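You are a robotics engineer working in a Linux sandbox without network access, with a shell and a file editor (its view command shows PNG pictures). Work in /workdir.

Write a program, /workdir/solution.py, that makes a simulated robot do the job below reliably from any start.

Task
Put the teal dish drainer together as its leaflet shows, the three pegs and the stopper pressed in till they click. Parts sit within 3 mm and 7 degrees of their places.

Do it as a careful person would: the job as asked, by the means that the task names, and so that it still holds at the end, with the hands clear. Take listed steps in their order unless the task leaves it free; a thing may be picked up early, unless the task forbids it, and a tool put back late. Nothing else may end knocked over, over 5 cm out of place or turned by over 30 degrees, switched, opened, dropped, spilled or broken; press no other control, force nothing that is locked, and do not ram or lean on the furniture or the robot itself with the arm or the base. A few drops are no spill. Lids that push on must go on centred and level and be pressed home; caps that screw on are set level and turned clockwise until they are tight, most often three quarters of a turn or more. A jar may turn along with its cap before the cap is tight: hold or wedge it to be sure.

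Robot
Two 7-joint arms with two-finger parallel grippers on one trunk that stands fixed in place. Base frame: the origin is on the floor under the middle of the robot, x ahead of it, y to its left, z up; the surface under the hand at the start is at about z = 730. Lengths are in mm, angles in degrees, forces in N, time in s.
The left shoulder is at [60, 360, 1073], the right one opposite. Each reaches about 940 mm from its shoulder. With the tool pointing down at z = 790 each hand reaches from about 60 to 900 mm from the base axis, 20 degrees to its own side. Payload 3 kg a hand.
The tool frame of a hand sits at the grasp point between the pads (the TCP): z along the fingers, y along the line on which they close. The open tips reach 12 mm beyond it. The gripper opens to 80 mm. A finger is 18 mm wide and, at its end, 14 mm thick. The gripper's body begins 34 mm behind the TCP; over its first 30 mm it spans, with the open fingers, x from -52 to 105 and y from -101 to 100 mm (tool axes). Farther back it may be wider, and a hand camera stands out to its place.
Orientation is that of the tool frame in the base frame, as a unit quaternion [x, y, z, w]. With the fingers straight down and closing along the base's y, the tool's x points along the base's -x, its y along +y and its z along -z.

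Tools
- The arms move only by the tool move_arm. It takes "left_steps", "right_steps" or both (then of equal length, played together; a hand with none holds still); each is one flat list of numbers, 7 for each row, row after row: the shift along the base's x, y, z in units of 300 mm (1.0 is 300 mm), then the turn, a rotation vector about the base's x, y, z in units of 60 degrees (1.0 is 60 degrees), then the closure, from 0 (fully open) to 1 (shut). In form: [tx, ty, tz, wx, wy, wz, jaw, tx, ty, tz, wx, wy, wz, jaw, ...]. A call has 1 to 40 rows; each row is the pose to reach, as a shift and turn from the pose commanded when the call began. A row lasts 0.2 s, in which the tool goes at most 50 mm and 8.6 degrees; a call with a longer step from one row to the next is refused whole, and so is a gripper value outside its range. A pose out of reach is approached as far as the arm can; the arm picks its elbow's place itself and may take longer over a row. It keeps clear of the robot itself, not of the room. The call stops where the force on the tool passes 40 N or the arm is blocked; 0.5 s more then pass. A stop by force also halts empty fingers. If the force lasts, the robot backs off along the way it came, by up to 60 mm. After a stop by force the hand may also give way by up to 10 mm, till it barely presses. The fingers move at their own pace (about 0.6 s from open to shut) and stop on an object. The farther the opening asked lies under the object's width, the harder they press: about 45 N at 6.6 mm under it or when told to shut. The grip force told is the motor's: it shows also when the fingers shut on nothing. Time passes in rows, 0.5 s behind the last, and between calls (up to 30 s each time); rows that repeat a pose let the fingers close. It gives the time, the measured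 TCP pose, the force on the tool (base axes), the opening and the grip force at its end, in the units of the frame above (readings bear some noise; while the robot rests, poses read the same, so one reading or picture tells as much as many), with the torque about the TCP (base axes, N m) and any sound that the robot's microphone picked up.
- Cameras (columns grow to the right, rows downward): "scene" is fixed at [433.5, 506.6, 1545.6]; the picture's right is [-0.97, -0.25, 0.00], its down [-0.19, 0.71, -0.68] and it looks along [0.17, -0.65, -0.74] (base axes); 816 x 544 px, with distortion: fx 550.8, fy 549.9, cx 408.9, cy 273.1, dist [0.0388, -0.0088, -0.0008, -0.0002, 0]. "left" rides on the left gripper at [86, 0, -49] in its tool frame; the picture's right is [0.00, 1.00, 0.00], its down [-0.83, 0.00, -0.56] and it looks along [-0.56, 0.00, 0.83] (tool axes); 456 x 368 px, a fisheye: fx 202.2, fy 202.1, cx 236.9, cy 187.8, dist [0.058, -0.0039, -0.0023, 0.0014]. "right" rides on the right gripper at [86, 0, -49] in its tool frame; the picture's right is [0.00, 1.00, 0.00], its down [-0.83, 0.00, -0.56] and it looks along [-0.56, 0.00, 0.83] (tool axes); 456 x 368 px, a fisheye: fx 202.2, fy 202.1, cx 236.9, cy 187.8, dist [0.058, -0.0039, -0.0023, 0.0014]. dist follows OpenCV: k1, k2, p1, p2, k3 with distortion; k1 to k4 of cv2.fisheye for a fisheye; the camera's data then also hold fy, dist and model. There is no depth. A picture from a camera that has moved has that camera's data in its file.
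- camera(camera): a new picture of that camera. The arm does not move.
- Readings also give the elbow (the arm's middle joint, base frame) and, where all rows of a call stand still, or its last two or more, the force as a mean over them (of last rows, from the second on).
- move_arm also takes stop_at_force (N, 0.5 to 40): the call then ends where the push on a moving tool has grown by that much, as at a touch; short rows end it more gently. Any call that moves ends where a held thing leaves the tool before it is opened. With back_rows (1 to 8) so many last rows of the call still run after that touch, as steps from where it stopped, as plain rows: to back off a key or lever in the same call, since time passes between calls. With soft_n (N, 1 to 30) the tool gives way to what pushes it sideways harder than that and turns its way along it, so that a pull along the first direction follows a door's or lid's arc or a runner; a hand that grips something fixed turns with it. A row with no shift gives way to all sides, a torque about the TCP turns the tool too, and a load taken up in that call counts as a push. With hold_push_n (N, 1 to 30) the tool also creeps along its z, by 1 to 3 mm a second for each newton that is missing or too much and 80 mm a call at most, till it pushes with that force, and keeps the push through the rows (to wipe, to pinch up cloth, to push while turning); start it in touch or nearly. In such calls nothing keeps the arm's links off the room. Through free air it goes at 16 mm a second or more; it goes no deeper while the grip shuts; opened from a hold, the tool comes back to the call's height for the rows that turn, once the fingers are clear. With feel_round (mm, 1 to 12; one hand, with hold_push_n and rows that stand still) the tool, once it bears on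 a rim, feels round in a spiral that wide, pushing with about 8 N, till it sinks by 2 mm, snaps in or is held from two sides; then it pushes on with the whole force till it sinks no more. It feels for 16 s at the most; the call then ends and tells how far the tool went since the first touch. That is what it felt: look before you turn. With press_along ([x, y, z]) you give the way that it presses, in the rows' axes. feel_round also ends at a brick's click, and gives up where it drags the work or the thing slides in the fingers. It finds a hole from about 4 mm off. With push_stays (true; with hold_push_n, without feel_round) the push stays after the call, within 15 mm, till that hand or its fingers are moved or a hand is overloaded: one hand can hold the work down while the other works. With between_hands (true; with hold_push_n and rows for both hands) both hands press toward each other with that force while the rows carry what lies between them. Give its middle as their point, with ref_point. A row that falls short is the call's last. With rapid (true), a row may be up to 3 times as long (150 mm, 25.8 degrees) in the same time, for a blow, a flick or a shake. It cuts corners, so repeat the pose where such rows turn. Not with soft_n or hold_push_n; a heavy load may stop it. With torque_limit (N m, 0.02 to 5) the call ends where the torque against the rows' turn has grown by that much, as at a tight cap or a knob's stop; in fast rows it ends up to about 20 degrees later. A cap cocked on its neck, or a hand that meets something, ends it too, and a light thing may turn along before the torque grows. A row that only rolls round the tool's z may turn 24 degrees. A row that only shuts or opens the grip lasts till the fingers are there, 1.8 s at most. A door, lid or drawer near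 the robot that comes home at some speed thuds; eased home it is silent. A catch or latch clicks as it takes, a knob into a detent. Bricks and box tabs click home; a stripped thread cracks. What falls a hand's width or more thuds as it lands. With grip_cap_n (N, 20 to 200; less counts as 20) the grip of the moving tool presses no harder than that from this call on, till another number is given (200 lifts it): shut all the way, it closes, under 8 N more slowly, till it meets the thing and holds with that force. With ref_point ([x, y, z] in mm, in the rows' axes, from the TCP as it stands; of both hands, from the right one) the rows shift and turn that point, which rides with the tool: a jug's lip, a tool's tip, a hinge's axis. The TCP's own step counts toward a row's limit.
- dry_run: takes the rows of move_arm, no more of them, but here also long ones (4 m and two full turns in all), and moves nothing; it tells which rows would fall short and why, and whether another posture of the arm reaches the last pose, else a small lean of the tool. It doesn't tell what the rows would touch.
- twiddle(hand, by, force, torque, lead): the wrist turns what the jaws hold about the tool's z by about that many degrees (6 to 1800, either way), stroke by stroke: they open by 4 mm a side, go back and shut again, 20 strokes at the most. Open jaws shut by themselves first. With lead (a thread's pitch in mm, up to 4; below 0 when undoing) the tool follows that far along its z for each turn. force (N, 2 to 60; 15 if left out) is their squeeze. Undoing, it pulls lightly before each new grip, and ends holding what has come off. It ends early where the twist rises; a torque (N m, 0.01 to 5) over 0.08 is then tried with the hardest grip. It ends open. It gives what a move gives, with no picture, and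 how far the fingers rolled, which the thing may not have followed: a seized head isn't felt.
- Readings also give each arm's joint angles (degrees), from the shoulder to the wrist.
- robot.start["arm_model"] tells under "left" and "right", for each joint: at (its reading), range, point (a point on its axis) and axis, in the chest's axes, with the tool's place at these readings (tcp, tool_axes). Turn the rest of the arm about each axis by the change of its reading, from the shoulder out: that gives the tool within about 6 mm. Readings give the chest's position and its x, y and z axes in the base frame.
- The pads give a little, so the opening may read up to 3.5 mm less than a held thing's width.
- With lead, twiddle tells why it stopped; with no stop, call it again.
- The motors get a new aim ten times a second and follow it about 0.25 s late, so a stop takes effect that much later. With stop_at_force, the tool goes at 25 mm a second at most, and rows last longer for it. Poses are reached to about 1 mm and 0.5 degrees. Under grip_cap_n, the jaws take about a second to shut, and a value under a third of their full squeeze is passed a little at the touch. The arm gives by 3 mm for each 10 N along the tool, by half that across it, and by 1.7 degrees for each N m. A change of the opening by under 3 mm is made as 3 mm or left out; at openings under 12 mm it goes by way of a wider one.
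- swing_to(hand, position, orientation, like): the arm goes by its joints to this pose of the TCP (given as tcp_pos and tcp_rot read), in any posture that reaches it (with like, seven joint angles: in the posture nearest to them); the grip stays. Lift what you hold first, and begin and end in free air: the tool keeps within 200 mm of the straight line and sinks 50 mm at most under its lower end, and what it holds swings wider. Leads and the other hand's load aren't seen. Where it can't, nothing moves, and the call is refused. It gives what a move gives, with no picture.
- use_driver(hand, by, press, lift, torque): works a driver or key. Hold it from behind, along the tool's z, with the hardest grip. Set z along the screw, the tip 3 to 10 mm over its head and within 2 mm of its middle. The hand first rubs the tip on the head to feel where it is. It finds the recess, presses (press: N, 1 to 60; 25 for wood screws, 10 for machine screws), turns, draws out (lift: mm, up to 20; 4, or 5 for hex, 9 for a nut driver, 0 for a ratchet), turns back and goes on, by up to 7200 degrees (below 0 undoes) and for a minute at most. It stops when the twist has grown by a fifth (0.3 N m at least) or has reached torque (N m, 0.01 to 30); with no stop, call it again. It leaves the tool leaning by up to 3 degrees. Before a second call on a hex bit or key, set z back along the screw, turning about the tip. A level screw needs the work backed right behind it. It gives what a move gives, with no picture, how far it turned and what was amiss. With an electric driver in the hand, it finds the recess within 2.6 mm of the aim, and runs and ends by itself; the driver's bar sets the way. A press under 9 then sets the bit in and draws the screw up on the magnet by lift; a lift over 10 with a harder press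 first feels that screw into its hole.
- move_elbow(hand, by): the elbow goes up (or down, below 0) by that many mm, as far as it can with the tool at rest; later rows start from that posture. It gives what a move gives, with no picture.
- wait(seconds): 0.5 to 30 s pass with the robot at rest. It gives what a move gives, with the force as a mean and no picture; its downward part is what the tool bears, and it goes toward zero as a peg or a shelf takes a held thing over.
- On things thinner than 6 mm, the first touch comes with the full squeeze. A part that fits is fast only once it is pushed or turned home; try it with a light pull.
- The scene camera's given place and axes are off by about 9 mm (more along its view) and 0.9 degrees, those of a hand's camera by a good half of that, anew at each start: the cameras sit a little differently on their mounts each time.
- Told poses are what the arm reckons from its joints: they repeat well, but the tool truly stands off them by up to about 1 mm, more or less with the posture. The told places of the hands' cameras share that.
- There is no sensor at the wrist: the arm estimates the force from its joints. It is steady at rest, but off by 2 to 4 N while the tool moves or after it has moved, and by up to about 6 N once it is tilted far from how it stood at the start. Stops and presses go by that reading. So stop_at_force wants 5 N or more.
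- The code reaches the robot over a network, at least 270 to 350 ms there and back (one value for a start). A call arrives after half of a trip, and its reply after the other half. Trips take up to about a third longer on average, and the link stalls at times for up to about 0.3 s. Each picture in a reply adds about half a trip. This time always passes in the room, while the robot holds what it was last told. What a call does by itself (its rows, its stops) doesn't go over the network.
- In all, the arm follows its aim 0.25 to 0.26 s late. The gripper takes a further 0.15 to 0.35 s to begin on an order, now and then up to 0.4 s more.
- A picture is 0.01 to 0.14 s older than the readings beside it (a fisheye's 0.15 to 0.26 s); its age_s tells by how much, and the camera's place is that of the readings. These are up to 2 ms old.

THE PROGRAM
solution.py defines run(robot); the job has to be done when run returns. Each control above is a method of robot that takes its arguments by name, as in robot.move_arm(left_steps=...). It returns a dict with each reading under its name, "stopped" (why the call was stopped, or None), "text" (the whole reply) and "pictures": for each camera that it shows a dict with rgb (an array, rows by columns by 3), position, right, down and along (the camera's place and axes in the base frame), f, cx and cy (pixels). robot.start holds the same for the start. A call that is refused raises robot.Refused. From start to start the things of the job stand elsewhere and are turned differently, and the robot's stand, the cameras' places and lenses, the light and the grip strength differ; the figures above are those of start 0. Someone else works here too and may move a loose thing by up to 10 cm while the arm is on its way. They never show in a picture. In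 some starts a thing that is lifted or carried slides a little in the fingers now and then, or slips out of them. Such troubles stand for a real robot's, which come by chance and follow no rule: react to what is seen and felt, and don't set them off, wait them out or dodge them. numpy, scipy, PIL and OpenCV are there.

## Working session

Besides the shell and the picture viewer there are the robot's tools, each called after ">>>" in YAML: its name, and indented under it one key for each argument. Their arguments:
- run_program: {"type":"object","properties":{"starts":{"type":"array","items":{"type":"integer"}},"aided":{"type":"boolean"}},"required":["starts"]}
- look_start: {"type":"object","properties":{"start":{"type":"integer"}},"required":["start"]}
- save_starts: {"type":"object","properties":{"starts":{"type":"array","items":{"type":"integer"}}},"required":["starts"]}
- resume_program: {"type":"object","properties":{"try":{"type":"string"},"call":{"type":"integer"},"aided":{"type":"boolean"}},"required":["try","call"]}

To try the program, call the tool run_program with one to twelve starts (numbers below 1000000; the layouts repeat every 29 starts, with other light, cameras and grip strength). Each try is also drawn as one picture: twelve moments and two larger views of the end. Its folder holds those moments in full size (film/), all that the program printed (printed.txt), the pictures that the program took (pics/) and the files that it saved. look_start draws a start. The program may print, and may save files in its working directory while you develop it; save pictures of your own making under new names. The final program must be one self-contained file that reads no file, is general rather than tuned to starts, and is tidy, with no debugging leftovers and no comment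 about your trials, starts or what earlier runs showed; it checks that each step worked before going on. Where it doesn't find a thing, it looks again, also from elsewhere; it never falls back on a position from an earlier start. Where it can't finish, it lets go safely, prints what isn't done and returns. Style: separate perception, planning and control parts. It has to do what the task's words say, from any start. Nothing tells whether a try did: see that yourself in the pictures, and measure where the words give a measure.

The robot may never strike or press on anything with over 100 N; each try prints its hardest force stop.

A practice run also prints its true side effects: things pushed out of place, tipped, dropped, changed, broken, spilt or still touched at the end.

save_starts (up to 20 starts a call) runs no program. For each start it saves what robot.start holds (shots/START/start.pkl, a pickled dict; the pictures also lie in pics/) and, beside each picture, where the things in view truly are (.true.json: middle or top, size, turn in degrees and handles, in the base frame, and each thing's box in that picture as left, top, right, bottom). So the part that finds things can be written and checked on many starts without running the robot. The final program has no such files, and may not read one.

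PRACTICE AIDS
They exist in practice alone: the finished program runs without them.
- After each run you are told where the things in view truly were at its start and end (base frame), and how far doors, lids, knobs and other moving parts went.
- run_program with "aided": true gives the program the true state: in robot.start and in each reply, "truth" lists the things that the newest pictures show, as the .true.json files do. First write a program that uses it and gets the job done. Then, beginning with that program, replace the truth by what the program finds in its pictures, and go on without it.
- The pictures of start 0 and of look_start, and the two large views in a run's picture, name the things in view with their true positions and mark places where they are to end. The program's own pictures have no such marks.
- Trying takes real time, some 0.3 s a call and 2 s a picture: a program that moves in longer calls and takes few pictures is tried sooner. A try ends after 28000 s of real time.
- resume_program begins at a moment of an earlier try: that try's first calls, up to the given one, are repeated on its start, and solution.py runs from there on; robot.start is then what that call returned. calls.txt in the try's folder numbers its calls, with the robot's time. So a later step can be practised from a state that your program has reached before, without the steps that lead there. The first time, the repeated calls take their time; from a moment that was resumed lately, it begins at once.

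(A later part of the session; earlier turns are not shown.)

```bash
cd /workdir && head -c 29000 src/d_world.py
```

```text
# ======================================================================================================
# Perception: finding things on the table, and keeping track of them
# ======================================================================================================

TABLE = 730.0
CELL = 2.0
AREA_X, AREA_Y = np.arange(330, 1050, CELL), np.arange(-640, 512, CELL)
SURE = 0.42
NOWHERE = shift(-1000)


@dataclass(eq=False)
class Thing:
    """A thing in the room. One that stands in another, its host, has its place in the host's frame."""
    kind: Kind
    place: np.ndarray
    host: "Thing" = None
    home: tuple = None          # the block that it came in, and its place there
    seat: np.ndarray = None     # its seat in its host, once it is built in
    clicked: bool = False
    lost_at: np.ndarray = None  # where its middle was when it was last seen

    @property
    def pose(self):
        return self.host.pose @ self.place if self.host else self.place

    @property
    def root(self):
        """The free-standing thing that it stands in, or itself."""
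        return self.host.root if self.host else self

    @property
    def body(self):
        return self.kind.shape, self.pose

    @property
    def top(self):
        return carry(self.pose, self.kind.shape.corners)[:, 2].max()

    @property
    def missing(self):
        return self.root.place is NOWHERE

    @property
    def stray(self):
        """Whether it is a part that stands neither in something nor as it should on the table."""
        at_rest = self.home is None and gap(self.place, on_table(self.place)) < 2 and tilt_of(self.place) < 5
        return self.host is None and not self.missing and not at_rest

    def lose(self):
        if not self.missing:
            self.lost_at = carry(self.pose, self.kind.middle[:3, 3])
        self.host, self.place, self.seat = None, NOWHERE, None


class Chart:
    """Several views laid over each other on level planes. What truly lies in a plane coincides there.
    A view doesn't count where a blocker stands before a point, or where a look-alike stands before or behind it."""

    def __init__(self, views, blockers=(), look_alikes=()):
        self.views, self.blockers, self.look_alikes, self.layers = views, blockers, look_alikes, {}

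    def shows(self, view, points, hand_margin):
        seen = view.sees(points, self.blockers, hand_margin)
        seen[seen] = ~hidden(view.eye, 3 * points[seen] - 2 * view.eye, self.look_alikes, 2)
        return seen

    def tinted(self, tint, points):
        """For each point, the share of the views that show it in a tint, out of those that count."""
        total, count = 0, 0.3
        for view in self.views:
            seen = self.shows(view, points, 1.5)
            total += seen * ndimage.map_coordinates(getattr(view, tint), view.project(points).T[::-1], order=1)
            count += seen
        return total / count

    def layer(self, name, height):
        if (name, height) not in self.layers:
            points = grid(AREA_X, AREA_Y, [TABLE + height]).reshape(len(AREA_X), len(AREA_Y), 3)
            sparse = points[2::4, 2::4].reshape(-1, 3)
            total, weights = 0, 0.15
            for view in self.views:
                rays = view.eye - sparse
                weight = self.shows(view, sparse, 6) * unit(rays)[:, 2] * 300 ** 2 / (rays * rays).sum(1)
                weight = np.kron(np.minimum(weight, 1).reshape(len(AREA_X) // 4, -1), np.ones((4, 4)))
                at = view.project(points)
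                total = total + weight * (self.edges(view, at) if name == "edges" else look_up(getattr(view, name), at))
                weights = weights + weight
            self.layers[name, height] = (total / weights).astype(np.complex64 if name == "edges" else np.float32)
        return self.layers[name, height]

    @staticmethod
    def edges(view, at):
        """Edge strength and direction, as complex numbers with twice the direction's angle."""
        image = cv2.GaussianBlur(look_up(view.rgb, at), (0, 0), 0.6)
        scale = 8 * (cv2.GaussianBlur(image, (0, 0), 2).mean(2, keepdims=True) + 20)
        squared = (((cv2.Sobel(image, -1, 0, 1) + 1j * cv2.Sobel(image, -1, 1, 0)) / scale) ** 2).sum(2)
        return squared / (np.abs(squared) + 0.05 ** 2)

    def spots(self, tint, barred, count=3):
        """The middles of the largest patches of a tint, outside the barred cells."""
        heights = np.array([4, 12, 21, 30])
        filled = np.dstack([ndimage.binary_opening(self.layer(tint, z) > 0.65) & ~barred for z in heights])
        labels = ndimage.label(filled)[0]
        largest = np.argsort(-np.bincount(labels.ravel())[1:])[:count] + 1
        cells = [np.nonzero(labels == label) for label in largest]
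        return [np.array([AREA_X[i].mean(), AREA_Y[j].mean(), TABLE + heights[k].mean()]) for i, j, k in cells]

    def guesses(self, shape, cues, yaws, count):
        """The level poses at which the shape's outlines and sections match the layers best."""
        stencils = [stencil(shape, *cue) for cue in cues]
        spectra = [fft.fft2(self.layer(*cue).astype(np.complex64)) for cue in cues]
        best, best_yaw = np.full(spectra[0].shape, -9.0), np.zeros(spectra[0].shape)
        step = np.degrees(2 * CELL / max(np.abs(places).max() for places, _ in stencils))
        for yaw in np.arange(yaws[0], yaws[1] + 0.1, step):
            spin, product = np.exp(1j * np.radians(yaw)), 0
            for (name, _), (places, weights), spectrum in zip(cues, stencils, spectra):
                kernel, cells = np.zeros_like(spectrum), np.round(places * spin / CELL)
                np.add.at(kernel, (cells.real.astype(int), cells.imag.astype(int)),
                          weights * (spin ** 2 if name == "edges" else 1))
                product = product + spectrum * fft.fft2(kernel).conj()
            merit = fft.ifft2(product).real
            best_yaw[merit > best] = yaw
            best = np.maximum(best, merit)
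        peaks = np.argwhere(best == ndimage.maximum_filter(best, 11))
        peaks = peaks[np.argsort(-best[tuple(peaks.T)])][:count]
        return [level(AREA_X[i], AREA_Y[j], TABLE, best_yaw[i, j]) for i, j in peaks]


def footprints(bodies, margin):
    """The chart's cells that lie under one of the (shape, pose) bodies, or within a margin of it."""
    covered = np.zeros((len(AREA_X), len(AREA_Y)), np.uint8)
    for shape, pose in bodies:
        cells = (carry(pose, shape.corners)[:, 1::-1] - [AREA_Y[0], AREA_X[0]]) / CELL
        cv2.fillConvexPoly(covered, cv2.convexHull(cells.round().astype(np.int32)), 1)
    return cv2.distanceTransform(1 - covered, cv2.DIST_L2, 5) <= margin / CELL


def from_above(shape):
    """The more or less level edge samples that show from above."""
    samples = shape.shown(2000 * UP)
    return samples[np.abs(samples[:, 5]) < 0.5]


def stencil(shape, layer, height):
    """Places (as complex numbers) and weights that pick the shape out of a chart's layer."""
    if layer == "edges":
        rows = from_above(shape)
        rows = rows[np.abs(rows[:, 2] - height) < 3]
        return rows[:, :2] @ [1, 1j], -(rows[:, 3:5] @ [1, 1j]) ** 2 / len(rows)
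    xs, ys = (np.arange(-limit, limit + 1) for limit in np.abs(shape.corners[:, :2]).max(0).round() + 14)
    places = grid(xs, ys)
    distance = ndimage.distance_transform_edt(~shape.section(places, height).reshape(len(xs), -1)).ravel()
    inside, around = distance == 0, (distance > 4) & (distance < 12)
    return (places @ [1, 1j])[inside | around], (inside / inside.sum() - around / around.sum())[inside | around]


def on_table(pose):
    return level_under(pose, TABLE)


def settle(views, shape, pose, blockers=(), within=6, round_thing=False):
    """Fits a level shape that lies within some mm of the given pose. Gives its pose and its support."""
    degrees = 0 if round_thing else min(20, np.degrees(within / np.abs(shape.corners[:, :2]).max()))
    place = Estimate(pose, (30, 30, 0), (0, 0, 3 * degrees))
    sightings = [Sighting(view, shape, place, blockers) for view in views]
    steps = min(8, round(within / 1.5))
    search(sightings, changes(x=(within, steps), y=(within, steps), rz=(degrees, steps)))
    borne = fit(sightings, (3, 2, 1.5))
    return place.pose, borne


def tumble(views, kind, pose, blockers=(), within=6, degrees=14, trials=3000):
    """Fits a part that may be shifted and turned any way from the given pose. Gives its pose and its support,
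    in which its top and bottom count double, as only they tell which way up it is."""
    shape, turns = kind.shape.at(inverse(kind.middle)), degrees * np.array([1, 1, kind.period > 0])
    place = Estimate(pose @ kind.middle, 3 * within, 3 * turns)
    sightings = [Sighting(view, shape, place, blockers, hand_margin=0.7) for view in views]
    scatter = np.random.default_rng(0).normal(0, 0.5, (trials, 6)) * np.append([within] * 3, np.radians(turns))
    for share in (1, 0.4):
        search(sightings, np.vstack([np.zeros(6), share * scatter]))
    borne = fit(sightings, (3, 2, 1.5, 1.5))
    shape.samples = shape.samples[np.abs(shape.samples[:, 2]) > 0.3 * kind.height]
    for sighting in sightings:
        sighting.select()
    return place.pose @ inverse(kind.middle), (borne + support(sightings)) / 2


def best_views(views, shape, pose, blockers, count=7):
    """The views that show most of a shape, and show it largest."""
    def worth(view):
        return len(Sighting(view, shape, Estimate(pose), blockers).points) / np.linalg.norm(view.eye - pose[:3, 3])
    return sorted(views, key=worth, reverse=True)[:count]


def resting(shape, degrees):
    """How a shape, tipped about its x axis, rests on a level surface."""
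    corners = carry(turn("x", degrees), shape.corners)
    return shift(0, -(corners[:, 1].min() + corners[:, 1].max()) / 2, -corners[:, 2].min()) @ turn("x", degrees)


def lying(chart, kind):
    """Poses at which a bar, on any of its faces and at any height, matches the edges in a chart."""
    found = []
    for degrees, floor in itertools.product((0, 90), (0, FLOOR, 14, 20, 26)):
        rest = raised(resting(kind.shape, degrees), floor)
        shape = kind.shape.at(rest)
        for guess in chart.guesses(shape, [("edges", shape.corners[:, 2].max().round())], (0, 180), 3):
            views = best_views(chart.views, shape, guess, chart.blockers, 5)
            pose, borne = settle(views, shape, guess, chart.blockers, 5)
            found.append((pose @ rest, borne * rests(shape, pose, chart.blockers)))
    return [pose for pose, _ in sorted(found, key=lambda pair: -pair[1])[:6]]


def embed(chart, kind, spot):
    """Poses near a spot, turned any way, at which a part lies most wholly within what all views show in its tint."""
    random = np.random.default_rng(0)
    skin = random.permutation(carry(inverse(kind.middle), kind.shape.skin))[:100]
    step = np.linalg.norm(skin, axis=1).max() / 20
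    cells, corner = grid(*[np.arange(64)] * 3), spot - 32 * step
    near = Chart(best_views(chart.views, kind.shape, frame(spot), chart.blockers, 8), chart.blockers, chart.look_alikes)
    volume = np.concatenate([near.tinted(kind.tint, points) ** 2 * (points[:, 2] > TABLE)
                             for points in np.split(corner + step * cells, 8)])

    def merit(places, turns):
        at = places[:, None] + skin @ turns.as_matrix().transpose(0, 2, 1) / step
        return ndimage.map_coordinates(volume.reshape(64, 64, 64), at.transpose(2, 0, 1), order=1).mean(1)

    places = random.choice(cells, 20000, p=(volume ** 3 + 1e-9) / (volume ** 3 + 1e-9).sum()).astype(float)
    turns = Rotation.random(len(places), random)
    best = np.argsort(-merit(places, turns))[:150]
    for spread in np.geomspace(2, 0.3, 6):
        places = np.repeat(places[best], 30, axis=0) + random.normal(0, spread, (4500, 3))
        turns = Rotation.from_rotvec(random.normal(0, spread / 14, (4500, 3))) * turns[np.repeat(best, 30)]
        merits = merit(places, turns)
        best = merits.reshape(150, 30).argmax(1) + 30 * np.arange(150)
    poses = []
    for k in sorted(best, key=lambda k: -merits[k]):
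        pose = frame(corner + step * places[k], turns[k].as_matrix())
        if merits[k] > max(0.3, 0.8 * merits.max()) and all(abs(pose[:3, 2] @ kept[:3, 2]) < 0.9 for kept in poses):
            poses.append(pose)
    DEBUG.append(("embed", np.round([merits.max()], 2), frame(spot)))
    return [pose @ inverse(kind.middle) for pose in poses[:12]]


def flipped(kind, pose):
    """The pose at which a part lies in the same place, the other way up."""
    return pose @ shift(z=kind.height) @ turn("x", 180)


def rests(shape, pose, bodies):
    """Whether a shape bears on the table or on one of the (shape, pose) bodies, and reaches into none of them."""
    points = carry(pose, shape.skin)
    close, sunk = (points[:, 2].min() < TABLE + margin or any(body.touches(carry(inverse(at), points), margin)
                                                              for body, at in bodies) for margin in (8, -4))
    return close and not sunk


def laid_flat(kind, pose):
    """A fitted pose without its small errors of tilt and height, if it lies flat on the table or in the base."""
    up = pose[2, :3]
    flat = pose @ kind.middle @ nudge([0, 0, 0, *np.cross(unit(up * (np.abs(up) > 0.07)), up)]) @ inverse(kind.middle)
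    lowest = carry(flat, kind.shape.corners)[:, 2].min()
    return next((raised(flat, floor - lowest) for floor in (TABLE, TABLE + FLOOR) if abs(floor - lowest) < 3), pose)


def sits(kind, place, seat):
    """Whether a part's place is close enough to a seat."""
    off = inverse(seat @ kind.middle) @ place @ kind.middle
    turned = abs(wrap(yaw_of(off), 180)) if kind.period else 0
    return np.hypot(*off[:2, 3]) < 2.6 and off[2, 3] < 4 and tilt_of(off) < 5 and turned < 5


def ribs_across(views, pose):
    """The cup's pose, turned by a quarter if need be so that its ribs stand on its x axis."""
    def borne(candidate):
        return support([Sighting(view, RIBS, Estimate(candidate), [(CUP.shape, candidate)]) for view in views])
    return max((pose, pose @ turn("z", 90)), key=borne)


def calibrate(views, guess):
    """Fits the base and the cameras' mounts together. Gives the base's pose and its support in each view."""
    place = Estimate(guess, (30, 30, 0.5), (0.05, 0.05, 10))
    fit([Sighting(view, BASE_OUTLINE, place, hand_margin=8) for view in views], (20, 12, 8, 4), "teal")
    either_way = [Estimate(on_table(place.pose) @ turn("z", yaw), (5, 5, 0.2), (0.05, 0.05, 3)) for yaw in (0, 180)]
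    place = max(either_way, key=lambda way: support([Sighting(view, BASE.shape, way) for view in views]))
    for view in views:
        view.slack = Estimate(np.eye(4), 0.3, 0.05)
    sightings = [Sighting(view, BASE.shape, place) for view in views]
    fit(sightings, (4, 3, 2, 1.5, 1.5))
    for view in views:
        view.slack.fix()
        view.mount.fix()
    return on_table(place.pose), [support([sighting]) for sighting in sightings if len(sighting.points) > 150]


class World:
    """What the robot believes to stand on the table."""

    def __init__(self):
        self.things = []
        self.clutter = np.zeros((len(AREA_X), len(AREA_Y)))
        self.scenery = self.clutter > 0     # where there was clutter from the first

    def stock(self, base_pose):
        """Enters the base, and the things that the kit comes with, so far without places."""
        self.things.append(Thing(BASE, base_pose))
        for kind in LOOSE_KINDS:
            for _ in range(kind.count):
                thing = Thing(kind, NOWHERE)
                self.things += [thing] + [Thing(part, place, thing, (thing, place)) for part, place in kind.riders]

    def all(self, kind):
        return [thing for thing in self.things if thing.kind is kind]

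    def lost(self):
        return [thing for thing in self.things if thing.kind.handling and thing.place is NOWHERE]

    def riders(self, host):
        direct = [thing for thing in self.things if thing.host is host]
        return direct + [rider for thing in direct for rider in self.riders(thing)]

    def bodies(self, without=()):
        return [thing.body for thing in self.things if thing not in without and not thing.missing]

    def besides(self, host):
        return self.bodies([host] + self.riders(host))

    def whole(self, host, origin):
        """The shape of a thing with all that stands in it, in the frame `origin`."""
        shape = Shape()
        for thing in [host] + self.riders(host):
            shape.join(thing.kind.shape, inverse(origin) @ thing.pose)
        return shape

    def open_steps(self):
        """What is still to be built in, in the leaflet's order: the kind of part, its host and its seat."""
        steps = []
        for kind, host_kind, seats in STEPS:
            host = self.all(host_kind)[0]
            free = [seat for seat in seats if not any(part.seat is seat for part in self.all(kind))]
            if kind is DIVIDER:
                free.sort(key=lambda seat: -(host.pose @ seat)[1, 3])
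            steps += [(kind, host, seat) for seat in free]
        return steps

    # ---- From a survey of the whole table

    def update(self, views):
        """Finds out anew where everything is."""
        chart = Chart(views)
        for thing in [thing for thing in self.things if thing.host is None and thing.kind is not LEAFLET]:
            if not self.locate(thing, chart) and thing.kind.handling:
                thing.lose()
        if not self.all(LEAFLET):
            self.locate_leaflet(chart)
        for part in [thing for thing in self.things if thing.host and not thing.missing]:
            if not self.confirm(part, best_views(views, *part.body, self.bodies([part]))):
                for thing in self.riders(part) + [part]:
                    thing.lose()
        self.measure_clutter(views)

    def locate(self, thing, chart):
        """Searches for a thing that stands upright on the table. Tells whether it is there."""
        kind, others = thing.kind, self.besides(thing)
        if not kind.cues:
            return False
        shape = self.whole(thing, thing.place)
        cues = [cue for cue in kind.cues if cue[0] == "edges" or cue[1] < shape.corners[:, 2].max()]
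        guesses = chart.guesses(shape, cues, (0, 360 if len(self.riders(thing)) > 1 else kind.period), 5)
        if kind is BASE:
            guesses = [guesses[0], guesses[0] @ turn("z", 180)]
        if not thing.missing:
            guesses.append(on_table(thing.place))
        found = [settle(chart.views, shape, guess, others, 5, kind.period == 0) for guess in guesses]
        pose, borne = max(found, key=lambda pair: pair[1] * all(gap(pair[0], at) > 18 for _, at in others))
        DEBUG.append((kind.name, [round(b, 2) for _, b in found], pose))
        if borne > kind.sure:
            thing.place = ribs_across(chart.views, pose) if kind is CUP else pose
        return borne > kind.sure

    def locate_leaflet(self, chart):
        """Finds the leaflet by the strip along its foot. If it isn't found, it counts as clutter."""
        guesses = chart.guesses(leaflet_foot_shape(), LEAFLET.cues, (-125, -55), 3)
        found = [settle(chart.views, LEAFLET.shape, guess, self.bodies(), 8) for guess in guesses]
        pose, borne = max(found, key=lambda pair: pair[1])
        DEBUG.append(("leaflet", [round(b, 2) for _, b in found], pose))
        if borne > LEAFLET.sure:
            self.things.append(Thing(LEAFLET, pose))

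    def confirm(self, part, views):
        """Tells whether a part stands in its host as it is believed to."""
        place = Estimate(part.place, 1.5, (1.5, 1.5, 2 if part.kind.period else 0))
        others = self.bodies([part])
        borne = fit([Sighting(view, part.kind.shape, place, others, part.host.pose) for view in views])
        DEBUG.append(("placed", f"{borne:.2f} {part.kind.name[:3]}", inverse(part.place) @ place.pose))
        return borne > SURE and sits(part.kind, place.pose, part.place)

    def chart_for(self, kind, views):
        look_alikes = [thing.body for thing in self.things
                       if kind.tint and kind.tint == thing.kind.tint and not thing.missing]
        return Chart(views, self.bodies(), look_alikes)

    def spots(self, kind, chart):
        """Places where something has the tint of a kind of part, though nothing known of that tint is there."""
        barred = self.scenery | footprints([thing.body for thing in self.all(LEAFLET)], 20)
        barred |= (AREA_X > 920)[:, None] | (np.abs(AREA_Y) > 470)
        return chart.spots(kind.tint, barred) if kind.tint else []

    def find(self, part, views):
        """Searches for a lost part: in its block or a seat, or lying on the table or on the kit."""
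        kind, chart = part.kind, self.chart_for(part.kind, views)

        def fitted(pose, trials=3000, hidden_share=0.6):
            near = best_views(views, kind.shape, pose, chart.blockers)
            pose, borne = tumble(near, kind, pose, chart.blockers, trials=trials)
            shares = chart.tinted(kind.tint, carry(pose, kind.shape.skin)) if kind.tint else 1
            return pose, borne * min(1, np.quantile(shares, hidden_share) / 0.65)

        def best_of(fits, count):
            return sorted((pair for pair in fits if rests(kind.shape, pair[0], chart.blockers)),
                          key=lambda pair: -pair[1])[:count]

        places = [host.pose @ raised(seat, by) for other, host, seat in self.open_steps() if other is kind
                  for by in (0, min(kind.handling.entry, 10))]
        places += [block.pose @ place for block, place in filter(None, [part.home])]
        found = [(pose, borne + 0.03) for place in places for pose, borne in [fitted(place, hidden_share=0.9)]
                 if gap(pose, place) < 7]
        guesses = [] if kind.tint else lying(chart, kind)
        for spot in self.spots(kind, chart):
            poses = embed(chart, kind, spot) + [level(*spot[:2], TABLE + FLOOR / 2)]
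            guesses += poses + [flipped(kind, pose) for pose in poses]
        rough = best_of((fitted(guess, 200) for guess in guesses), 4)
        fine = [fitted(pose) for pose, _ in rough] + [fitted(flipped(kind, pose)) for pose, _ in rough[:2]]
        found += [(laid_flat(kind, pose), borne) for pose, borne in best_of(rough + fine, 1)]
        pose, borne = max(found, key=lambda pair: pair[1], default=(None, 0))
        DEBUG.append(("cands", [(pose[:3, 3].round(), round(tilt_of(pose)), round(borne, 2)) for pose, borne in found+rough+fine], np.eye(4)))
        DEBUG.append(("NOTE find " + kind.name, [round(float(b), 2) for _, b in found], pose if found else np.eye(4)))
        if borne > kind.sure - 0.1:
            part.place = ribs_across(views, pose) if kind is CUP else pose
            self.measure_clutter(views)

    def measure_clutter(self, views):
        """How high things may stand that are no part of the kit: up to where some view sees past them."""
        unknown = ~footprints(self.bodies(), 14)
        chart, standing = Chart(views, self.bodies()), unknown
        self.clutter[:] = 0
        for height, top in itertools.pairwise((3, 14, 28, 44, 62, 85, 115, 150, 270)):
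            filled = ndimage.binary_opening(chart.layer("foreign", height) > 0.5)
            standing = ndimage.binary_dilation(standing, iterations=2) & filled & unknown
            self.clutter[standing] = top
        if not self.scenery.any() and not self.lost():
            self.scenery = ndimage.binary_dilation(self.clutter > 0, iterations=6)

    # ---- From a close look

    def track(self, thing, views, blockers=(), within=6, moves=(np.eye(4),)):
        """Corrects the pose of a free-standing thing, which may have made one of some level moves, from new views.
        Tells whether it is there."""
        ground, round_thing = on_table(thing.place), thing.kind.period == 0 and abs(thing.place[2, 2]) > 0.98
        shape, others = self.whole(thing, ground), self.besides(thing) + list(blockers)
        found = [settle(views, shape, move @ ground, others, within, round_thing) for move in moves]
        pose, borne = max(found, key=lambda pair: pair[1])
        DEBUG.append(("track " + thing.kind.name, round(borne, 2), inverse(moves[-1] @ ground) @ pose))
        if borne > SURE:
            thing.place = pose @ inverse(ground) @ thing.place
        return borne > SURE

    def moved(self, view):
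        """A thing that should be in plain sight in a view but isn't; None if there is none."""
        for thing in self.things:
            if thing.host is None and not thing.missing and thing.kind is not LEAFLET:
                place = Estimate(thing.place, (2, 2, 0), (0, 0, 1))
                sighting = Sighting(view, self.whole(thing, thing.place), place, self.besides(thing))
                if len(sighting.points) > 60 and fit([sighting], (2, 1.5)) < 0.33:
                    return thing
        return None

    def held(self, part, grip, tool, views):
        """Finds how a part sits between the fingers: close to the grip that it was taken with, or sunk
        straight down, or slid along their faces and turned. Gives its sightings, placed in the tool's frame."""
        shape, others = part.kind.shape.at(inverse(grip)), self.bodies()
        depths = np.arange(-2, part.kind.height + FINGERTIP - grip[2, 3] - 1)
        sinking = np.outer(-depths, np.append(tool[2, :3], np.zeros(3)))
        sliding = (sinking[::2, None] + changes(x=(12, 7), ry=(12, 7))).reshape(-1, 6)
        found = []
        for doubt, deltas, shifts, turns in ((0, np.zeros((1, 6)), (0.7, 0.3, 0.3), 0.5),
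                                             (0.05, sinking, (0.7, 0.3, 2), 0.5),
                                             (0.25, sliding, (4, 0.3, 4), (0.5, 4, 0.5))):
            place = Estimate(np.eye(4), shifts, turns)
            sightings = [Sighting(view, shape, place, others, tool, 0.7) for view in views]
            search(sightings, deltas)
            place.moved[:] = 0
            found.append((fit(sightings, (4, 3, 2, 1.5)) - doubt, sightings))
            DEBUG.append(("dheld", round(found[-1][0] + doubt, 2), place.pose))
        borne, sightings = max(found, key=lambda pair: pair[0])
        return sightings if borne > 0.3 else []

    def register(self, host, part, grip, tool, views):
        """Fits a held part and the host that it is to go into together, as the first view, from the holding
        hand, has them. The other arm's reckoning may differ a little. Gives the tool's pose in the part's frame."""
        root, held = host.root, self.held(part, grip, tool, views)
        in_hand = held[0].place if held else Estimate(np.eye(4))
        blockers = [(part.kind.shape, tool @ in_hand.pose @ inverse(grip))]
        for view in views[1:]:
            view.slack = Estimate(np.eye(4), 1.0, 0.15)
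        shape, place = self.whole(root, root.pose), Estimate(root.pose, (2, 2, 0.6), (0.12, 0.12, 1))
        fit(held + [Sighting(view, shape, place, self.besides(root) + blockers) for view in views])
        root.place = on_table(place.pose)
        if host is not root:
            inner = Estimate(level_under(host.place, host.seat[2, 3]), (1.5, 1.5, 0), (0, 0, 2))
            others = self.bodies([host]) + blockers
            fit(held + [Sighting(view, host.kind.shape, inner, others, place.pose) for view in views])
            host.place = inner.pose
        return grip @ inverse(in_hand.pose)


DEBUG = []
```

```bash
cd /workdir && head -c 29500 src/e_plan.py
```

```text
# ======================================================================================================
# Planning: reach, clearance, routes, grasps and viewpoints
# ======================================================================================================

SIDES = {"left": 1, "right": -1}
SHOULDERS = {side: np.array([60.0, 360.0 * sign, 1073.0]) for side, sign in SIDES.items()}
UPPER_ARM, FOREARM, WRIST_OFFSET, TOOL_LENGTH = 326.0, 393.0, 88.0, 207.0
LONGEST_REACH = 712.0
ROLL_RANGE, ROLL_MIDDLE = 150.0, -45.0      # of the left hand's yaw against the arm's bearing
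LEAST_BEND = 4.0                            # of the tool against the forearm, toward the trunk
DOWN = turn("y", 180)
CAMERA = frame((86, 0, -49), np.array([[0, 1, 0], [-0.8277, 0, -0.5612], [-0.5612, 0, 0.8277]]).T)
MARGINS = (1, 2, 4, 8, 13)
SAG = 22.0                                  # room under a carried part, in case it slides in the fingers
SKYLINE = TABLE + 116                       # hands travel above every loose thing, wherever it may be by then
ARM_GAP = 25.0
DRAG_OPENING = 56.0
EASY, AWKWARD = 5.0, 8.5                    # costs of a transfer
BOWL = np.vstack([-UP, ring(0.4, -0.92, count=6), ring(0.75, -0.66, count=12), ring(0.97, -0.25, count=14)])
MEETING = np.array([520.0, 0.0, 1000.0])    # where one hand passes a part to the other
APPROACH = 70.0
ASKEW = (0, -25, 25, -55, 55, -85, 85)
SKEWS = (-15, 15, -28, 28, -40, 40)


def other(side):
    return "left" if side == "right" else "right"


def tool_pose(position, yaw=0.0, lean=0.0):
    """The hand pointing down with its camera behind it; a lean swings the fingers forward."""
    return level(*position, yaw) @ turn("y", -lean) @ DOWN


def rest_pose(side):
    return tool_pose((450, 430 * SIDES[side], 1050))


def wrist_of(side, pose):
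    """The wrist's centre, in the posture that brings it nearest to the shoulder."""
    axis = pose[:3, 2]
    flange = pose[:3, 3] - TOOL_LENGTH * axis
    inward = SHOULDERS[side] - flange
    return flange + WRIST_OFFSET * unit(inward - (inward @ axis) * axis)


def elbow_of(side, wrist):
    """The elbow, in the posture that has it on top."""
    length, line = np.linalg.norm(wrist - SHOULDERS[side]), unit(wrist - SHOULDERS[side])
    along = min(UPPER_ARM, (length ** 2 + UPPER_ARM ** 2 - FOREARM ** 2) / (2 * length))
    return SHOULDERS[side] + along * line + np.sqrt(UPPER_ARM ** 2 - along ** 2) * unit(UP - line[2] * line)


def heading(side, pose):
    """The hand's yaw, counted so that the last joint has no stop between two reachable headings."""
    x, y = (pose[:3, 3] - SHOULDERS[side])[:2]
    middle = np.degrees(np.arctan2(y, x)) + ROLL_MIDDLE * SIDES[side]
    upright = (pose @ DOWN)[:3, :3]
    yaw = np.degrees(np.arctan2(upright[1, 0] - upright[0, 1], upright[0, 0] + upright[1, 1]))
    return middle + wrap(yaw - middle), abs(wrap(yaw - middle))


def strain(side, pose):
    """How near the arm is to its limits: 0 at ease, 1 for each limit that it is at, infinite beyond one."""
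    wrist = wrist_of(side, pose)
    stretch = np.linalg.norm(wrist - SHOULDERS[side])
    if not 240 < stretch < LONGEST_REACH or (twist := heading(side, pose)[1]) > ROLL_RANGE:
        return np.inf
    aside = unit(np.cross(UP, wrist - SHOULDERS[side]))
    inward = np.cross(aside, unit(wrist - elbow_of(side, wrist)))
    bend, sideways = np.degrees(np.arcsin(np.clip([inward, aside] @ pose[:3, 2], -1, 1)))
    bend += max(0, abs(sideways) - 30)
    spare = np.array([(LONGEST_REACH - stretch) / 40, (ROLL_RANGE - twist) / 30, (bend - LEAST_BEND) / 12])
    return np.maximum(0, 1 - spare).sum() if spare.min() >= 0 else np.inf


def forearm_spheres(side, pose):
    """Centres and radii of spheres that enclose the wrist, the lobe on its inner side, and the forearm."""
    wrist = wrist_of(side, pose)
    elbow = elbow_of(side, wrist)
    lobe = wrist + 80 * SIDES[side] * unit(np.cross(pose[:3, 2], wrist - SHOULDERS[side]))
    centres = np.vstack([lobe, lobe + 90 * unit(elbow - wrist), np.linspace(wrist, elbow, 5)])
    return centres, np.array([60, 50, 65, 65, 70, 75, 75])


def arm_spheres(side, pose):
    """Centres and radii of spheres that enclose the hand and the forearm."""
    hand = np.array([(0, -30, -15, 38), (0, 30, -15, 38), (95, 0, -65, 32), (-35, 0, -63, 28), (0, -50, -137, 58),
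                     (0, 50, -137, 58), (0, 0, -TOOL_LENGTH, 75)] + [(0, y, -73, 48) for y in (-70, -25, 25, 70)])
    centres, radii = forearm_spheres(side, pose)
    return np.vstack([carry(pose, hand[:, :3]), centres]), np.append(hand[:, 3], radii)


def arm_gap(spheres, others):
    distances = np.linalg.norm(spheres[0][:, None] - others[0], axis=2)
    return (distances - spheres[1][:, None] - others[1]).min()


@cache
def hand_points(opening):
    """Points on the fingers, and on the rest of the hand."""
    fingers, rest = hand_solids(opening)
    return np.vstack([Solid(corners).skin(2.5) for corners in fingers]), palm_points()


@cache
def palm_points():
    return np.vstack([Solid(corners).skin(7.0) for corners in hand_solids(0)[1]])


class Relief:
    """The height of everything on the table, in cells of a millimetre."""
    ORIGIN, SIZE = np.array([250, -750]), np.array([950, 1400])

    def __init__(self, world, without=()):
        heights = np.zeros(self.SIZE, np.float32)
        clutter = np.kron(ndimage.maximum_filter(world.clutter, 5), np.ones((int(CELL), int(CELL))))
        x, y = (np.array([AREA_X[0], AREA_Y[0]]) - self.ORIGIN).astype(int)
        heights[x:x + clutter.shape[0], y:y + clutter.shape[1]] = clutter
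        heights += TABLE
        for shape, pose in world.bodies(without):
            for solid in (solid.at(pose) for solid in shape.solids):
                low, high = self.cells(solid.corners.min(0)), self.cells(solid.corners.max(0))
                cells = grid(np.arange(low[0], high[0] + 1), np.arange(low[1], high[1] + 1))
                under, top = solid.span(cells + self.ORIGIN)
                np.maximum.at(heights, tuple(cells[top >= under].T), top[top >= under].astype(np.float32))
        self.grown = {}
        for smaller, margin in itertools.pairwise((0,) + MARGINS):
            disc = cv2.getStructuringElement(cv2.MORPH_ELLIPSE, (2 * (margin - smaller) + 1,) * 2)
            heights = self.grown[margin] = cv2.dilate(heights, disc)

    def cells(self, points):
        return np.clip(np.round(points[..., :2] - self.ORIGIN).astype(int), 0, self.SIZE - 1)

    def room(self, points, headroom):
        """The widest of the margins that the points keep to all sides; 0 if they keep none."""
        cells, lowest = tuple(self.cells(points).T), points[:, 2] - headroom
        return next((margin for margin in MARGINS[::-1] if (lowest > self.grown[margin][cells]).all()), 0)

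    def spares_forearm(self, side, pose):
        centres, radii = forearm_spheres(side, pose)
        return self.room((centres[:, None] + radii[:, None, None] * BOWL).reshape(-1, 3), 8) == MARGINS[-1]

    def crowding(self, pose, opening):
        """A cost for how tightly the hand fits at a pose, and on the way straight down to it."""
        fingers, rest = hand_points(round(opening))
        finger_room = self.room(carry(pose, fingers), 1.0)
        palm_room = finger_room and self.room(carry(pose, rest), 4.0)
        return 3 / finger_room + 12 / palm_room if palm_room >= 4 else np.inf


def glide(side, start, goal, stride=45.0):
    """The poses on a straight move, a row apart, turning the way that the last joint allows."""
    yaws = heading(side, start)[0], heading(side, goal)[0]
    first, last = (turn("z", -yaw) @ pose for yaw, pose in zip(yaws, (start, goal)))
    swing = rotation_between(first, last)
    count = int(max(gap(start, goal) / stride, (abs(yaws[1] - yaws[0]) + np.linalg.norm(swing)) / 7.5)) + 1
    poses = []
    for share in np.arange(1, count + 1) / count:
        pose = turn("z", np.interp(share, (0, 1), yaws)) @ turn(swing, share * np.linalg.norm(swing)) @ first
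        poses.append(frame(start[:3, 3] + share * (goal - start)[:3, 3], pose[:3, :3]))
    return poses


def route(side, start, goal, relief, opening, other_arm, load=None):
    """Corners of a way that goes straight up from the start, across clear of everything, and straight down
    to the goal; None if there is none. `load` holds the points of a carried part, in the tool frame."""
    hand = np.vstack(hand_points(round(opening)))[::3]
    everything = hand if load is None else np.vstack([hand, load])

    def free(corners):
        if any(carry(pose, everything)[:, 2].min() < SKYLINE for pose in corners):
            return False
        if not all(np.isfinite(strain(side, pose)) for pose in corners[1:]):
            return False
        for pose in [corners[0]] + [p for pair in itertools.pairwise(corners) for p in glide(side, *pair, 15)]:
            if relief.room(carry(pose, hand), 15) < 8 or arm_gap(arm_spheres(side, pose), other_arm) < ARM_GAP:
                return False
            if load is not None and relief.room(carry(pose, load), SAG) < 8:
                return False
            stretch = np.linalg.norm(wrist_of(side, pose) - SHOULDERS[side])
            if stretch > LONGEST_REACH + 3 or not relief.spares_forearm(side, pose):
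                return False
        return True

    def drawn_in(pose, by):
        return frame(by * unit((SHOULDERS[side] - pose[:3, 3]) * [1, 1, 0])) @ pose

    ends = start[2, 3], goal[2, 3]
    for detour in (0, 80, 160):
        for z in np.arange(min(ends), max(*ends, 1010) + 20, 15):
            first, last = at_height(start, max(z, ends[0])), at_height(goal, max(z, ends[1]))
            corners = [first, drawn_in(first, detour), drawn_in(last, detour), last] if detour else [first, last]
            if free(corners):
                return corners + [goal]
    return None


@dataclass
class Transfer:
    """One way to take a part and to put it into a seat."""
    cost: float
    side: str
    part: Thing
    grip: np.ndarray        # the tool's pose in the part's frame
    opening: float
    goal: np.ndarray        # the part's place in its new host: the seat, or the seat turned round


@dataclass
class Pinch:
    """One way to pick a part up as it lies."""
    cost: float
    side: str
    part: Thing
    grip: np.ndarray
    opening: float
    width: float
    swing: np.ndarray       # how the closing fingers turn the part square to themselves, in its frame


@dataclass
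class Rescue:
    """One way to pick up a fallen part, and to pass it to the other hand for a transfer."""
    pinch: Pinch
    meeting: np.ndarray     # the part's pose while it is passed
    transfer: Transfer


@dataclass
class Drag:
    """One way to slide a part under the fingertips. Its footing is a level frame under its middle."""
    cost: float
    side: str
    part: Thing
    footing: np.ndarray     # in the part's frame
    touch: np.ndarray       # the tool's pose on the footing
    opening: float
    goal: np.ndarray        # of the footing


def grips(kind, leans):
    """The ways to hold a kind of part, each with a cost."""
    handling = kind.handling
    for spin, lean in grid(np.arange(0, 360, kind.period or 15), leans):
        for (rank, height), offset in itertools.product(enumerate(handling.heights), handling.offsets):
            dip = FINGERTIP * (np.cos(np.radians(lean)) - 1) + 9 * abs(np.sin(np.radians(lean)))
            yield 0.5 * rank + abs(lean) / 12 + abs(offset) / 25, tool_pose((offset, 0, height + dip), spin, lean)


class Judge:
    """Rates poses of the hands over one relief, and remembers its ratings."""

    def __init__(self, relief):
        self.relief, self.known = relief, {}

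    def cost(self, side, pose, opening):
        key = side, opening, (pose.round(2) + 0.0).tobytes()
            cost = strain(side, pose)
            if np.isfinite(cost):
                cost += strain(side, raised(pose, 70)) + self.relief.crowding(pose, opening)
            if np.isfinite(cost) and not self.relief.spares_forearm(side, pose):
                cost = np.inf
            self.known[key] = cost

    def takings(self, kind, pose, leans):
        """The feasible ways to take a part that stands at a pose: cost, side, grip and opening."""
        for (cost, grip), side in itertools.product(grips(kind, leans), SIDES):
            tool = pose @ grip
            if np.isinf(strain(side, tool)):
                continue
            crowding, opening = min((self.cost(side, tool, opening) + 0.6 * rank, opening)
                                    for rank, opening in enumerate(kind.handling.openings))
            if np.isfinite(crowding):
                yield cost + crowding + max(0, -tool[1, 3] * SIDES[side]) / 100, side, grip, opening

    def setting(self, side, kind, grip, seat, yaw_before):
        """The best turn about its z axis for a held part to go into a seat: the cost, and that turn."""
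        ways = []
        for spin in np.arange(0, 360, 180 if kind.period else 15):
            tool = seat @ turn("z", spin) @ grip
            cost = self.cost(side, tool, kind.handling.width + 1)
            ways.append((cost + abs(heading(side, tool)[0] - yaw_before) / 150 if np.isfinite(cost) else cost, spin))
        return min(ways)


def transfers(world, parts, host, seat):
    """The ways to bring one of the parts into a seat: easy upright ones first, then the others by their cost."""
    judge, found = Judge(Relief(world)), []
    cleared = Judge(Relief(world, parts)) if parts[0].stray else judge
    for leans, limit in (((0,), EASY), ((-10, 10, -20, 20, -30, 30), np.inf)):
        for part in parts:
            for cost, side, grip, opening in judge.takings(part.kind, part.pose, leans):
                more, spin = cleared.setting(side, part.kind, grip, host.pose @ seat, heading(side, part.pose @ grip)[0])
                found.append(Transfer(cost + more, side, part, grip, opening, seat @ turn("z", spin)))
        found.sort(key=lambda transfer: transfer.cost)
        while found and found[0].cost < limit:
            yield found.pop(0)


def pinch_frames(kind, pose, skews):
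    """The grips that close more or less level across a part that lies at a pose: cost, grip, width and swing."""
    up, spins = pose[2, :3], np.arange(0, 360 if kind.period else 180, kind.period or 15)
    for x, z, axis, width in kind.pinches:
        for spin, way in itertools.product(spins if x or axis != "z" else (0,), (-1, 1)):
            turned = turn("z", spin)
            point, closing = carry(turned, (x, 0, z)), way * turned[:3, "xyz".index(axis)]
            if abs(up @ closing) > 0.4:
                continue
            down = unit((up @ closing) * closing - up)
            upright = frame(point, np.column_stack([np.cross(closing, down), closing, down]))
            for lean, skew in itertools.product((0, -15, 15, -30, 30, -45, 45), skews):
                cost = 8 * abs(up @ closing) + abs(lean) / 15 + abs(skew) / 8
                yield cost, upright @ turn("y", lean), width, frame(point) @ turn(up, skew) @ frame(-point)


def pinchings(judge, cleared, part, pose, skews=(0,)):
    """The feasible ways to pinch a part that lies at a pose. `cleared` judges without the part, as the fingers
    also need room to close. Fingers that come askew turn the part as they close, which needs room too."""
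    def rating(side, tool, opening, width):
        cost = judge.cost(side, tool, opening)
        return cost if np.isfinite(cost) and cleared.relief.room(carry(tool, hand_points(width)[0]), 1.0) else np.inf

    for cost, deepest, width, swing in pinch_frames(part.kind, pose, skews):
        askew = not np.allclose(swing, np.eye(4))
        if askew and not cleared.relief.room(carry(pose @ swing, part.kind.shape.skin), -3):
            continue
        for side, gape in itertools.product(SIDES, (36, 24) if askew else (22, 12, 6)):
            opening, best = min(80, width + gape), None
            for back in np.arange(11.5, -0.1, -1 if width > 10 else -0.5):
                grip = deepest @ shift(z=-back)
                more = rating(side, pose @ swing @ grip, opening, width)
                if np.isinf(more):
                    break
                way = Pinch(cost + more + back / 2 + 10 / gape, side, part, grip, opening, width, swing)
                best = way if not best or way.cost < best.cost else best
            if best:
                yield best


def pinches(world, part):
    """The ways to pick a free-lying part up, the best first."""
    judge, cleared = Judge(Relief(world)), Judge(Relief(world, [part]))
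    ways = list(pinchings(judge, cleared, part, part.pose)) or list(pinchings(judge, cleared, part, part.pose, SKEWS))
    ways += [Pinch(cost, side, part, grip, opening, part.kind.handling.width, np.eye(4))
             for cost, side, grip, opening in judge.takings(part.kind, part.pose, (0, -20, 20))]
    return sorted(ways, key=lambda way: way.cost)


def hands_clear(grip, opening, other_grip, other_opening):
    """Whether two hands can come to their grips on one part, and leave them."""
    hand, points = hand_shape(round(opening)), np.vstack(hand_points(round(other_opening)))
    return not any(hand.touches(carry(shift(z=back) @ inverse(grip) @ other_grip @ shift(z=-other_back), points), 3)
                   for back, other_back in ((0, 0), (0, 15), (0, 35), (15, 0), (35, 0)))


def meetings(side, grip, other_grip):
    """The part's poses at which one hand can pass it to the other, each from its own side: cost and pose."""
    inward = unit(grip[:3, 2] - other_grip[:3, 2])
    middle = -grip[:3, 2] - other_grip[:3, 2] + 0.2 * grip[:3, 0]
    top = unit(middle - (middle @ inward) * inward)
    across = -SIDES[side] * inward
    axes = np.array([np.cross(across, top), across, top])
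    for yaw, roll in itertools.product((0, -30, 30), (0, -30, 30)):
        pose = frame(MEETING) @ turn("z", yaw) @ turn("y", roll) @ frame(axes=axes)
        tools = {side: pose @ grip, other(side): pose @ other_grip}
        cost = sum(strain(hand, tool) + heading(hand, tool)[1] / 100 for hand, tool in tools.items())
        if np.isfinite(cost) and arm_gap(*(forearm_spheres(*pair) for pair in tools.items())) > ARM_GAP:
            yield cost + (abs(yaw) + abs(roll)) / 100, pose


def rescues(world, ways, host, seat):
    """The ways to follow one of the ways to pinch a part with a transfer by the other hand."""
    cleared = Judge(Relief(world, [way.part for way in ways[:1]]))
    for pinch in ways[:60]:
        kind, taker, found = pinch.part.kind, other(pinch.side), []
        for cost, grip in grips(kind, (0,)):
            more, spin = cleared.setting(taker, kind, grip, host.pose @ seat, 0)
            for opening in kind.handling.openings if np.isfinite(more) else ():
                if hands_clear(pinch.grip, pinch.width + 10, grip, opening):
                    transfer = Transfer(cost + more - opening / 10, taker, pinch.part, grip, opening, seat @ turn("z", spin))
                    found += [(transfer.cost + strained, Rescue(pinch, meeting, transfer))
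                              for strained, meeting in meetings(pinch.side, pinch.grip, grip)]
                    break
        yield from (rescue for _, rescue in sorted(found, key=lambda pair: pair[0])[:3])


def can_be_brought(world, part, host, seat):
    """Whether a part, were it in the world too, could be brought into a seat by one hand or by both."""
    world = copy.copy(world)
    world.things = world.things + [part]
    return any(transfers(world, [part], host, seat)) or any(rescues(world, pinches(world, part), host, seat))


def thumbs(world, part):
    """The ways to set the shut fingertips on top of a part, the best first: side and the tool's pose in its frame."""
    judge, ways = Judge(Relief(world, [part])), []
    for side, spin in itertools.product(SIDES, range(0, 360, 15)):
        touch = tool_pose((0, 0, part.kind.height + FINGERTIP), spin)
        tool = part.pose @ touch
        cost = judge.cost(side, tool, 0) + heading(side, tool)[1] / 200 + gap(tool, rest_pose(side)) / 300
        ways.append((cost, side, touch))
    return [(side, touch) for cost, side, touch in sorted(ways, key=lambda way: way[0]) if np.isfinite(cost)]


def free_spots(world, side, part, grip, stance):
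    """Poses at which a held part can be set down on the table, tilted as in `stance`, the roomiest first."""
    judge, kind, tipped = Judge(Relief(world, [part])), part.kind, frame(axes=stance[:3, :3])
    points = np.vstack([kind.shape.corners, carry(grip @ shift(z=1.5), hand_points(80)[0])])
    tipped[:3, 3] = -np.append((tipped @ kind.middle)[:2, 3], carry(tipped, points)[:, 2].min())
    heights = judge.relief.grown[1]
    room = np.minimum(ndimage.distance_transform_edt(heights < TABLE + 40),
                      ndimage.distance_transform_edt(heights < TABLE + 3) + 50).clip(max=135)
    places = grid(np.arange(420, 760, 30), np.arange(-400, 401, 32))
    for x, y in sorted(places, key=lambda at: np.hypot(at[0] - 550, at[1]) / 12 - room[tuple(judge.relief.cells(at))]):
        for yaw in range(0, 360, 45):
            pose = level(x, y, TABLE, yaw) @ tipped
            if judge.relief.room(carry(pose, kind.shape.skin) + UP, 0) == MARGINS[-1]:
                if judge.cost(side, pose @ grip, 80) < 5:
                    yield pose


def slide(start, goal, stride):
    """The level poses on a straight slide from one to another."""
    yaw = wrap(yaw_of(goal) - yaw_of(start))
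    count = int((gap(start, goal) + 1.5 * abs(yaw)) / stride) + 1
    return [frame(share * (goal - start)[:3, 3]) @ start @ turn("z", share * yaw)
            for share in np.arange(1, count + 1) / count]


def touches(footing, half_length, top, turning):
    """The ways to set the fingertips on a part that lies along a footing's x axis: cost, side, the tool's pose
    on the footing, and opening. Open fingers in line with the part can turn it; shut ones reach farther."""
    ways = [(abs(lean) / 25 + abs(offset) / 25, side, offset, spin, lean, DRAG_OPENING)
            for side, offset, spin, lean in itertools.product(SIDES, (0, -30, 30), (-90, 90), range(-35, 36, 7))
            if abs(offset) + 42 < half_length]
    for side, offset, askew in itertools.product(() if turning else SIDES, (0, -35, 35, -65, 65), ASKEW):
        x, y = carry(inverse(footing), SHOULDERS[side])[:2]
        spin = np.degrees(np.arctan2(-y, offset - x)) + askew
        for lean in (14, 26, -14, -26, -35, -43) if abs(offset) + 10 < half_length else ():
            cost = 1 + abs(lean) / 25 + abs(offset) / 40 + abs(askew) / 50
            ways.append((cost, side, offset, spin + 180 * (lean < 0), lean, 0))
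    for cost, side, offset, spin, lean, opening in sorted(ways):
        tip = shift(-9 * np.sign(lean), 0, -FINGERTIP)
        yield cost, side, tool_pose((offset, 0, top), spin, lean) @ tip, opening


class Dragging:
    """Plans how to slide a low part to where a hand can take it easily. One that would roll goes lengthways."""
    STEP, TURN, FARTHEST = 20.0, 15.0, 7.0
    MOVES = [(x, y, 0) for x in (-1, 0, 1) for y in (-1, 0, 1) if x or y] + [(0, 0, -1), (0, 0, 1)]

    def __init__(self, world, part):
        self.part, self.judge = part, Judge(Relief(world, [part]))
        skin, lying_down = part.kind.shape.skin, abs(part.pose[2, 2]) < 0.7 and part.kind not in (RAIL, DIVIDER)
        along = part.pose[:2, 2 if lying_down else 0]
        self.start = level(*(part.pose @ part.kind.middle)[:2, 3], TABLE, np.degrees(np.arctan2(*along[::-1])))
        self.lie = inverse(self.start) @ part.pose
        self.points = carry(self.lie, skin)
        self.size = self.points[:, 0].max(), self.points[np.hypot(*self.points[:, :2].T) < 12, 2].max(initial=0)
        self.moves = [(-1, 0, 0), (1, 0, 0)] if lying_down and not part.kind.period else self.MOVES

    def footing(self, node):
        return self.start @ level(self.STEP * node[0], self.STEP * node[1], 0, self.TURN * node[2])

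    def room(self, footing):
        on_table = 380 < footing[0, 3] < 950 and abs(footing[1, 3]) < 420
        return self.judge.relief.room(carry(footing, self.points), -3) if on_table else 0

    def ease(self, footing):
        """The least cost of taking the part up from there."""
        judge, pose = self.judge, footing @ self.lie
        costs = [way[0] for way in judge.takings(self.part.kind, pose, (0,))]
        return min(costs or [way.cost for way in pinchings(judge, judge, self.part, pose)], default=np.inf)

    def stretch(self, start, goal):
        """The ways to make one straight slide."""
        way = slide(start, goal, 14)
        if min(map(self.room, way)) >= min(4, max(1, self.room(start))):
            for cost, side, touch, opening in touches(start, *self.size, abs(wrap(yaw_of(goal) - yaw_of(start))) > 1):
                costs = (self.judge.cost(side, footing @ touch, opening) for footing in [start] + way[::-1])
                if all(map(np.isfinite, costs)):
                    cost += self.judge.cost(side, start @ touch, opening)
                    yield Drag(cost, side, self.part, inverse(self.lie), touch, opening, goal)

    def search(self):
        """The cheapest way over a lattice of footings: its cost, and its footings after the first."""
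        best, frontier, done = (np.inf, []), [(0, [(0, 0, 0)])], set()
        while frontier and frontier[0][0] < min(self.FARTHEST, best[0] - 3):
            cost, nodes = heapq.heappop(frontier)
            footing = self.footing(nodes[-1])
            if nodes[-1] in done or len(nodes) > 1 and not any(self.stretch(self.footing(nodes[-2]), footing)):
                continue
            done.add(nodes[-1])
            if len(nodes) > 1 and self.room(footing) >= 8 and (total := cost + 2 * self.ease(footing)) < best[0]:
                best = total, [self.footing(node) for node in nodes[1:]]
            for move in self.moves:
                price = 0.3 * np.hypot(*move[:2]) + 0.6 * abs(move[2]) + 1 / max(self.room(footing), 1)
                heapq.heappush(frontier, (cost + price, nodes + [tuple(np.add(nodes[-1], move))]))
        return best


def drags(world, parts):
    """The ways to make the first stretch of the easiest slide of one of the parts, the best first."""
    planners = [Dragging(world, part) for part in parts if part.top < TABLE + 60]
    for (_, footings), planner in sorted(((each.search(), each) for each in planners), key=lambda pair: pair[0][0]):
        for goal in footings[::-1]:
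            if ways := sorted(planner.stretch(planner.start, goal), key=lambda drag: drag.cost):
                return ways
    return []


def aimed(target, yaw, lean, distance, below_axis=0.0):
    """The tool's pose at which its camera has the target that far off, some degrees under its axis."""
    camera = tool_pose((0, 0, 0), yaw, lean) @ CAMERA
    sight = (camera @ turn("x", -below_axis))[:3, 2]
    return tool_pose(np.asarray(target) - distance * sight - camera[:3, 3], yaw, lean)


def viewpoints(side, kind, pose, holder, world, relief):
    """Poses from which a hand's camera sees a part from the side while the other hand, at the pose
    `holder`, holds it. The best come first."""
    middle = carry(pose, (0, 0, 0.4 * kind.height))
    blockers = [(hand_shape(round(kind.handling.width)), holder)] + world.bodies()
    other_arm, found = arm_spheres(other(side), holder), []
    tilts = (8, -12), (25, -2)
    for yaw, (lean, below_axis), distance in itertools.product(range(0, 360, 15), tilts, (270, 320, 380)):
        tool = aimed(middle, yaw, lean, distance, below_axis)
        cost = strain(side, tool)
        if np.isinf(cost) or arm_gap(arm_spheres(side, tool), other_arm) < ARM_GAP + 10:
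            continue
        if relief.room(carry(tool, np.vstack(hand_points(80))), 20) == MARGINS[-1]:
            eye = (tool @ CAMERA)[:3, 3]
            points = carry(pose, kind.shape.shown(carry(inverse(pose), eye))[:, :3])
            seen = 1 - hidden(eye, points, blockers, 1).mean()
            sideways = min(0.85, abs(unit((eye - middle)[:2]) @ holder[:2, 1]))
            found.append((cost + distance / 100 - 4 * seen - 3 * sideways, tool))
    return [tool for _, tool in sorted(found, key=lambda pair: pair[0])]
```

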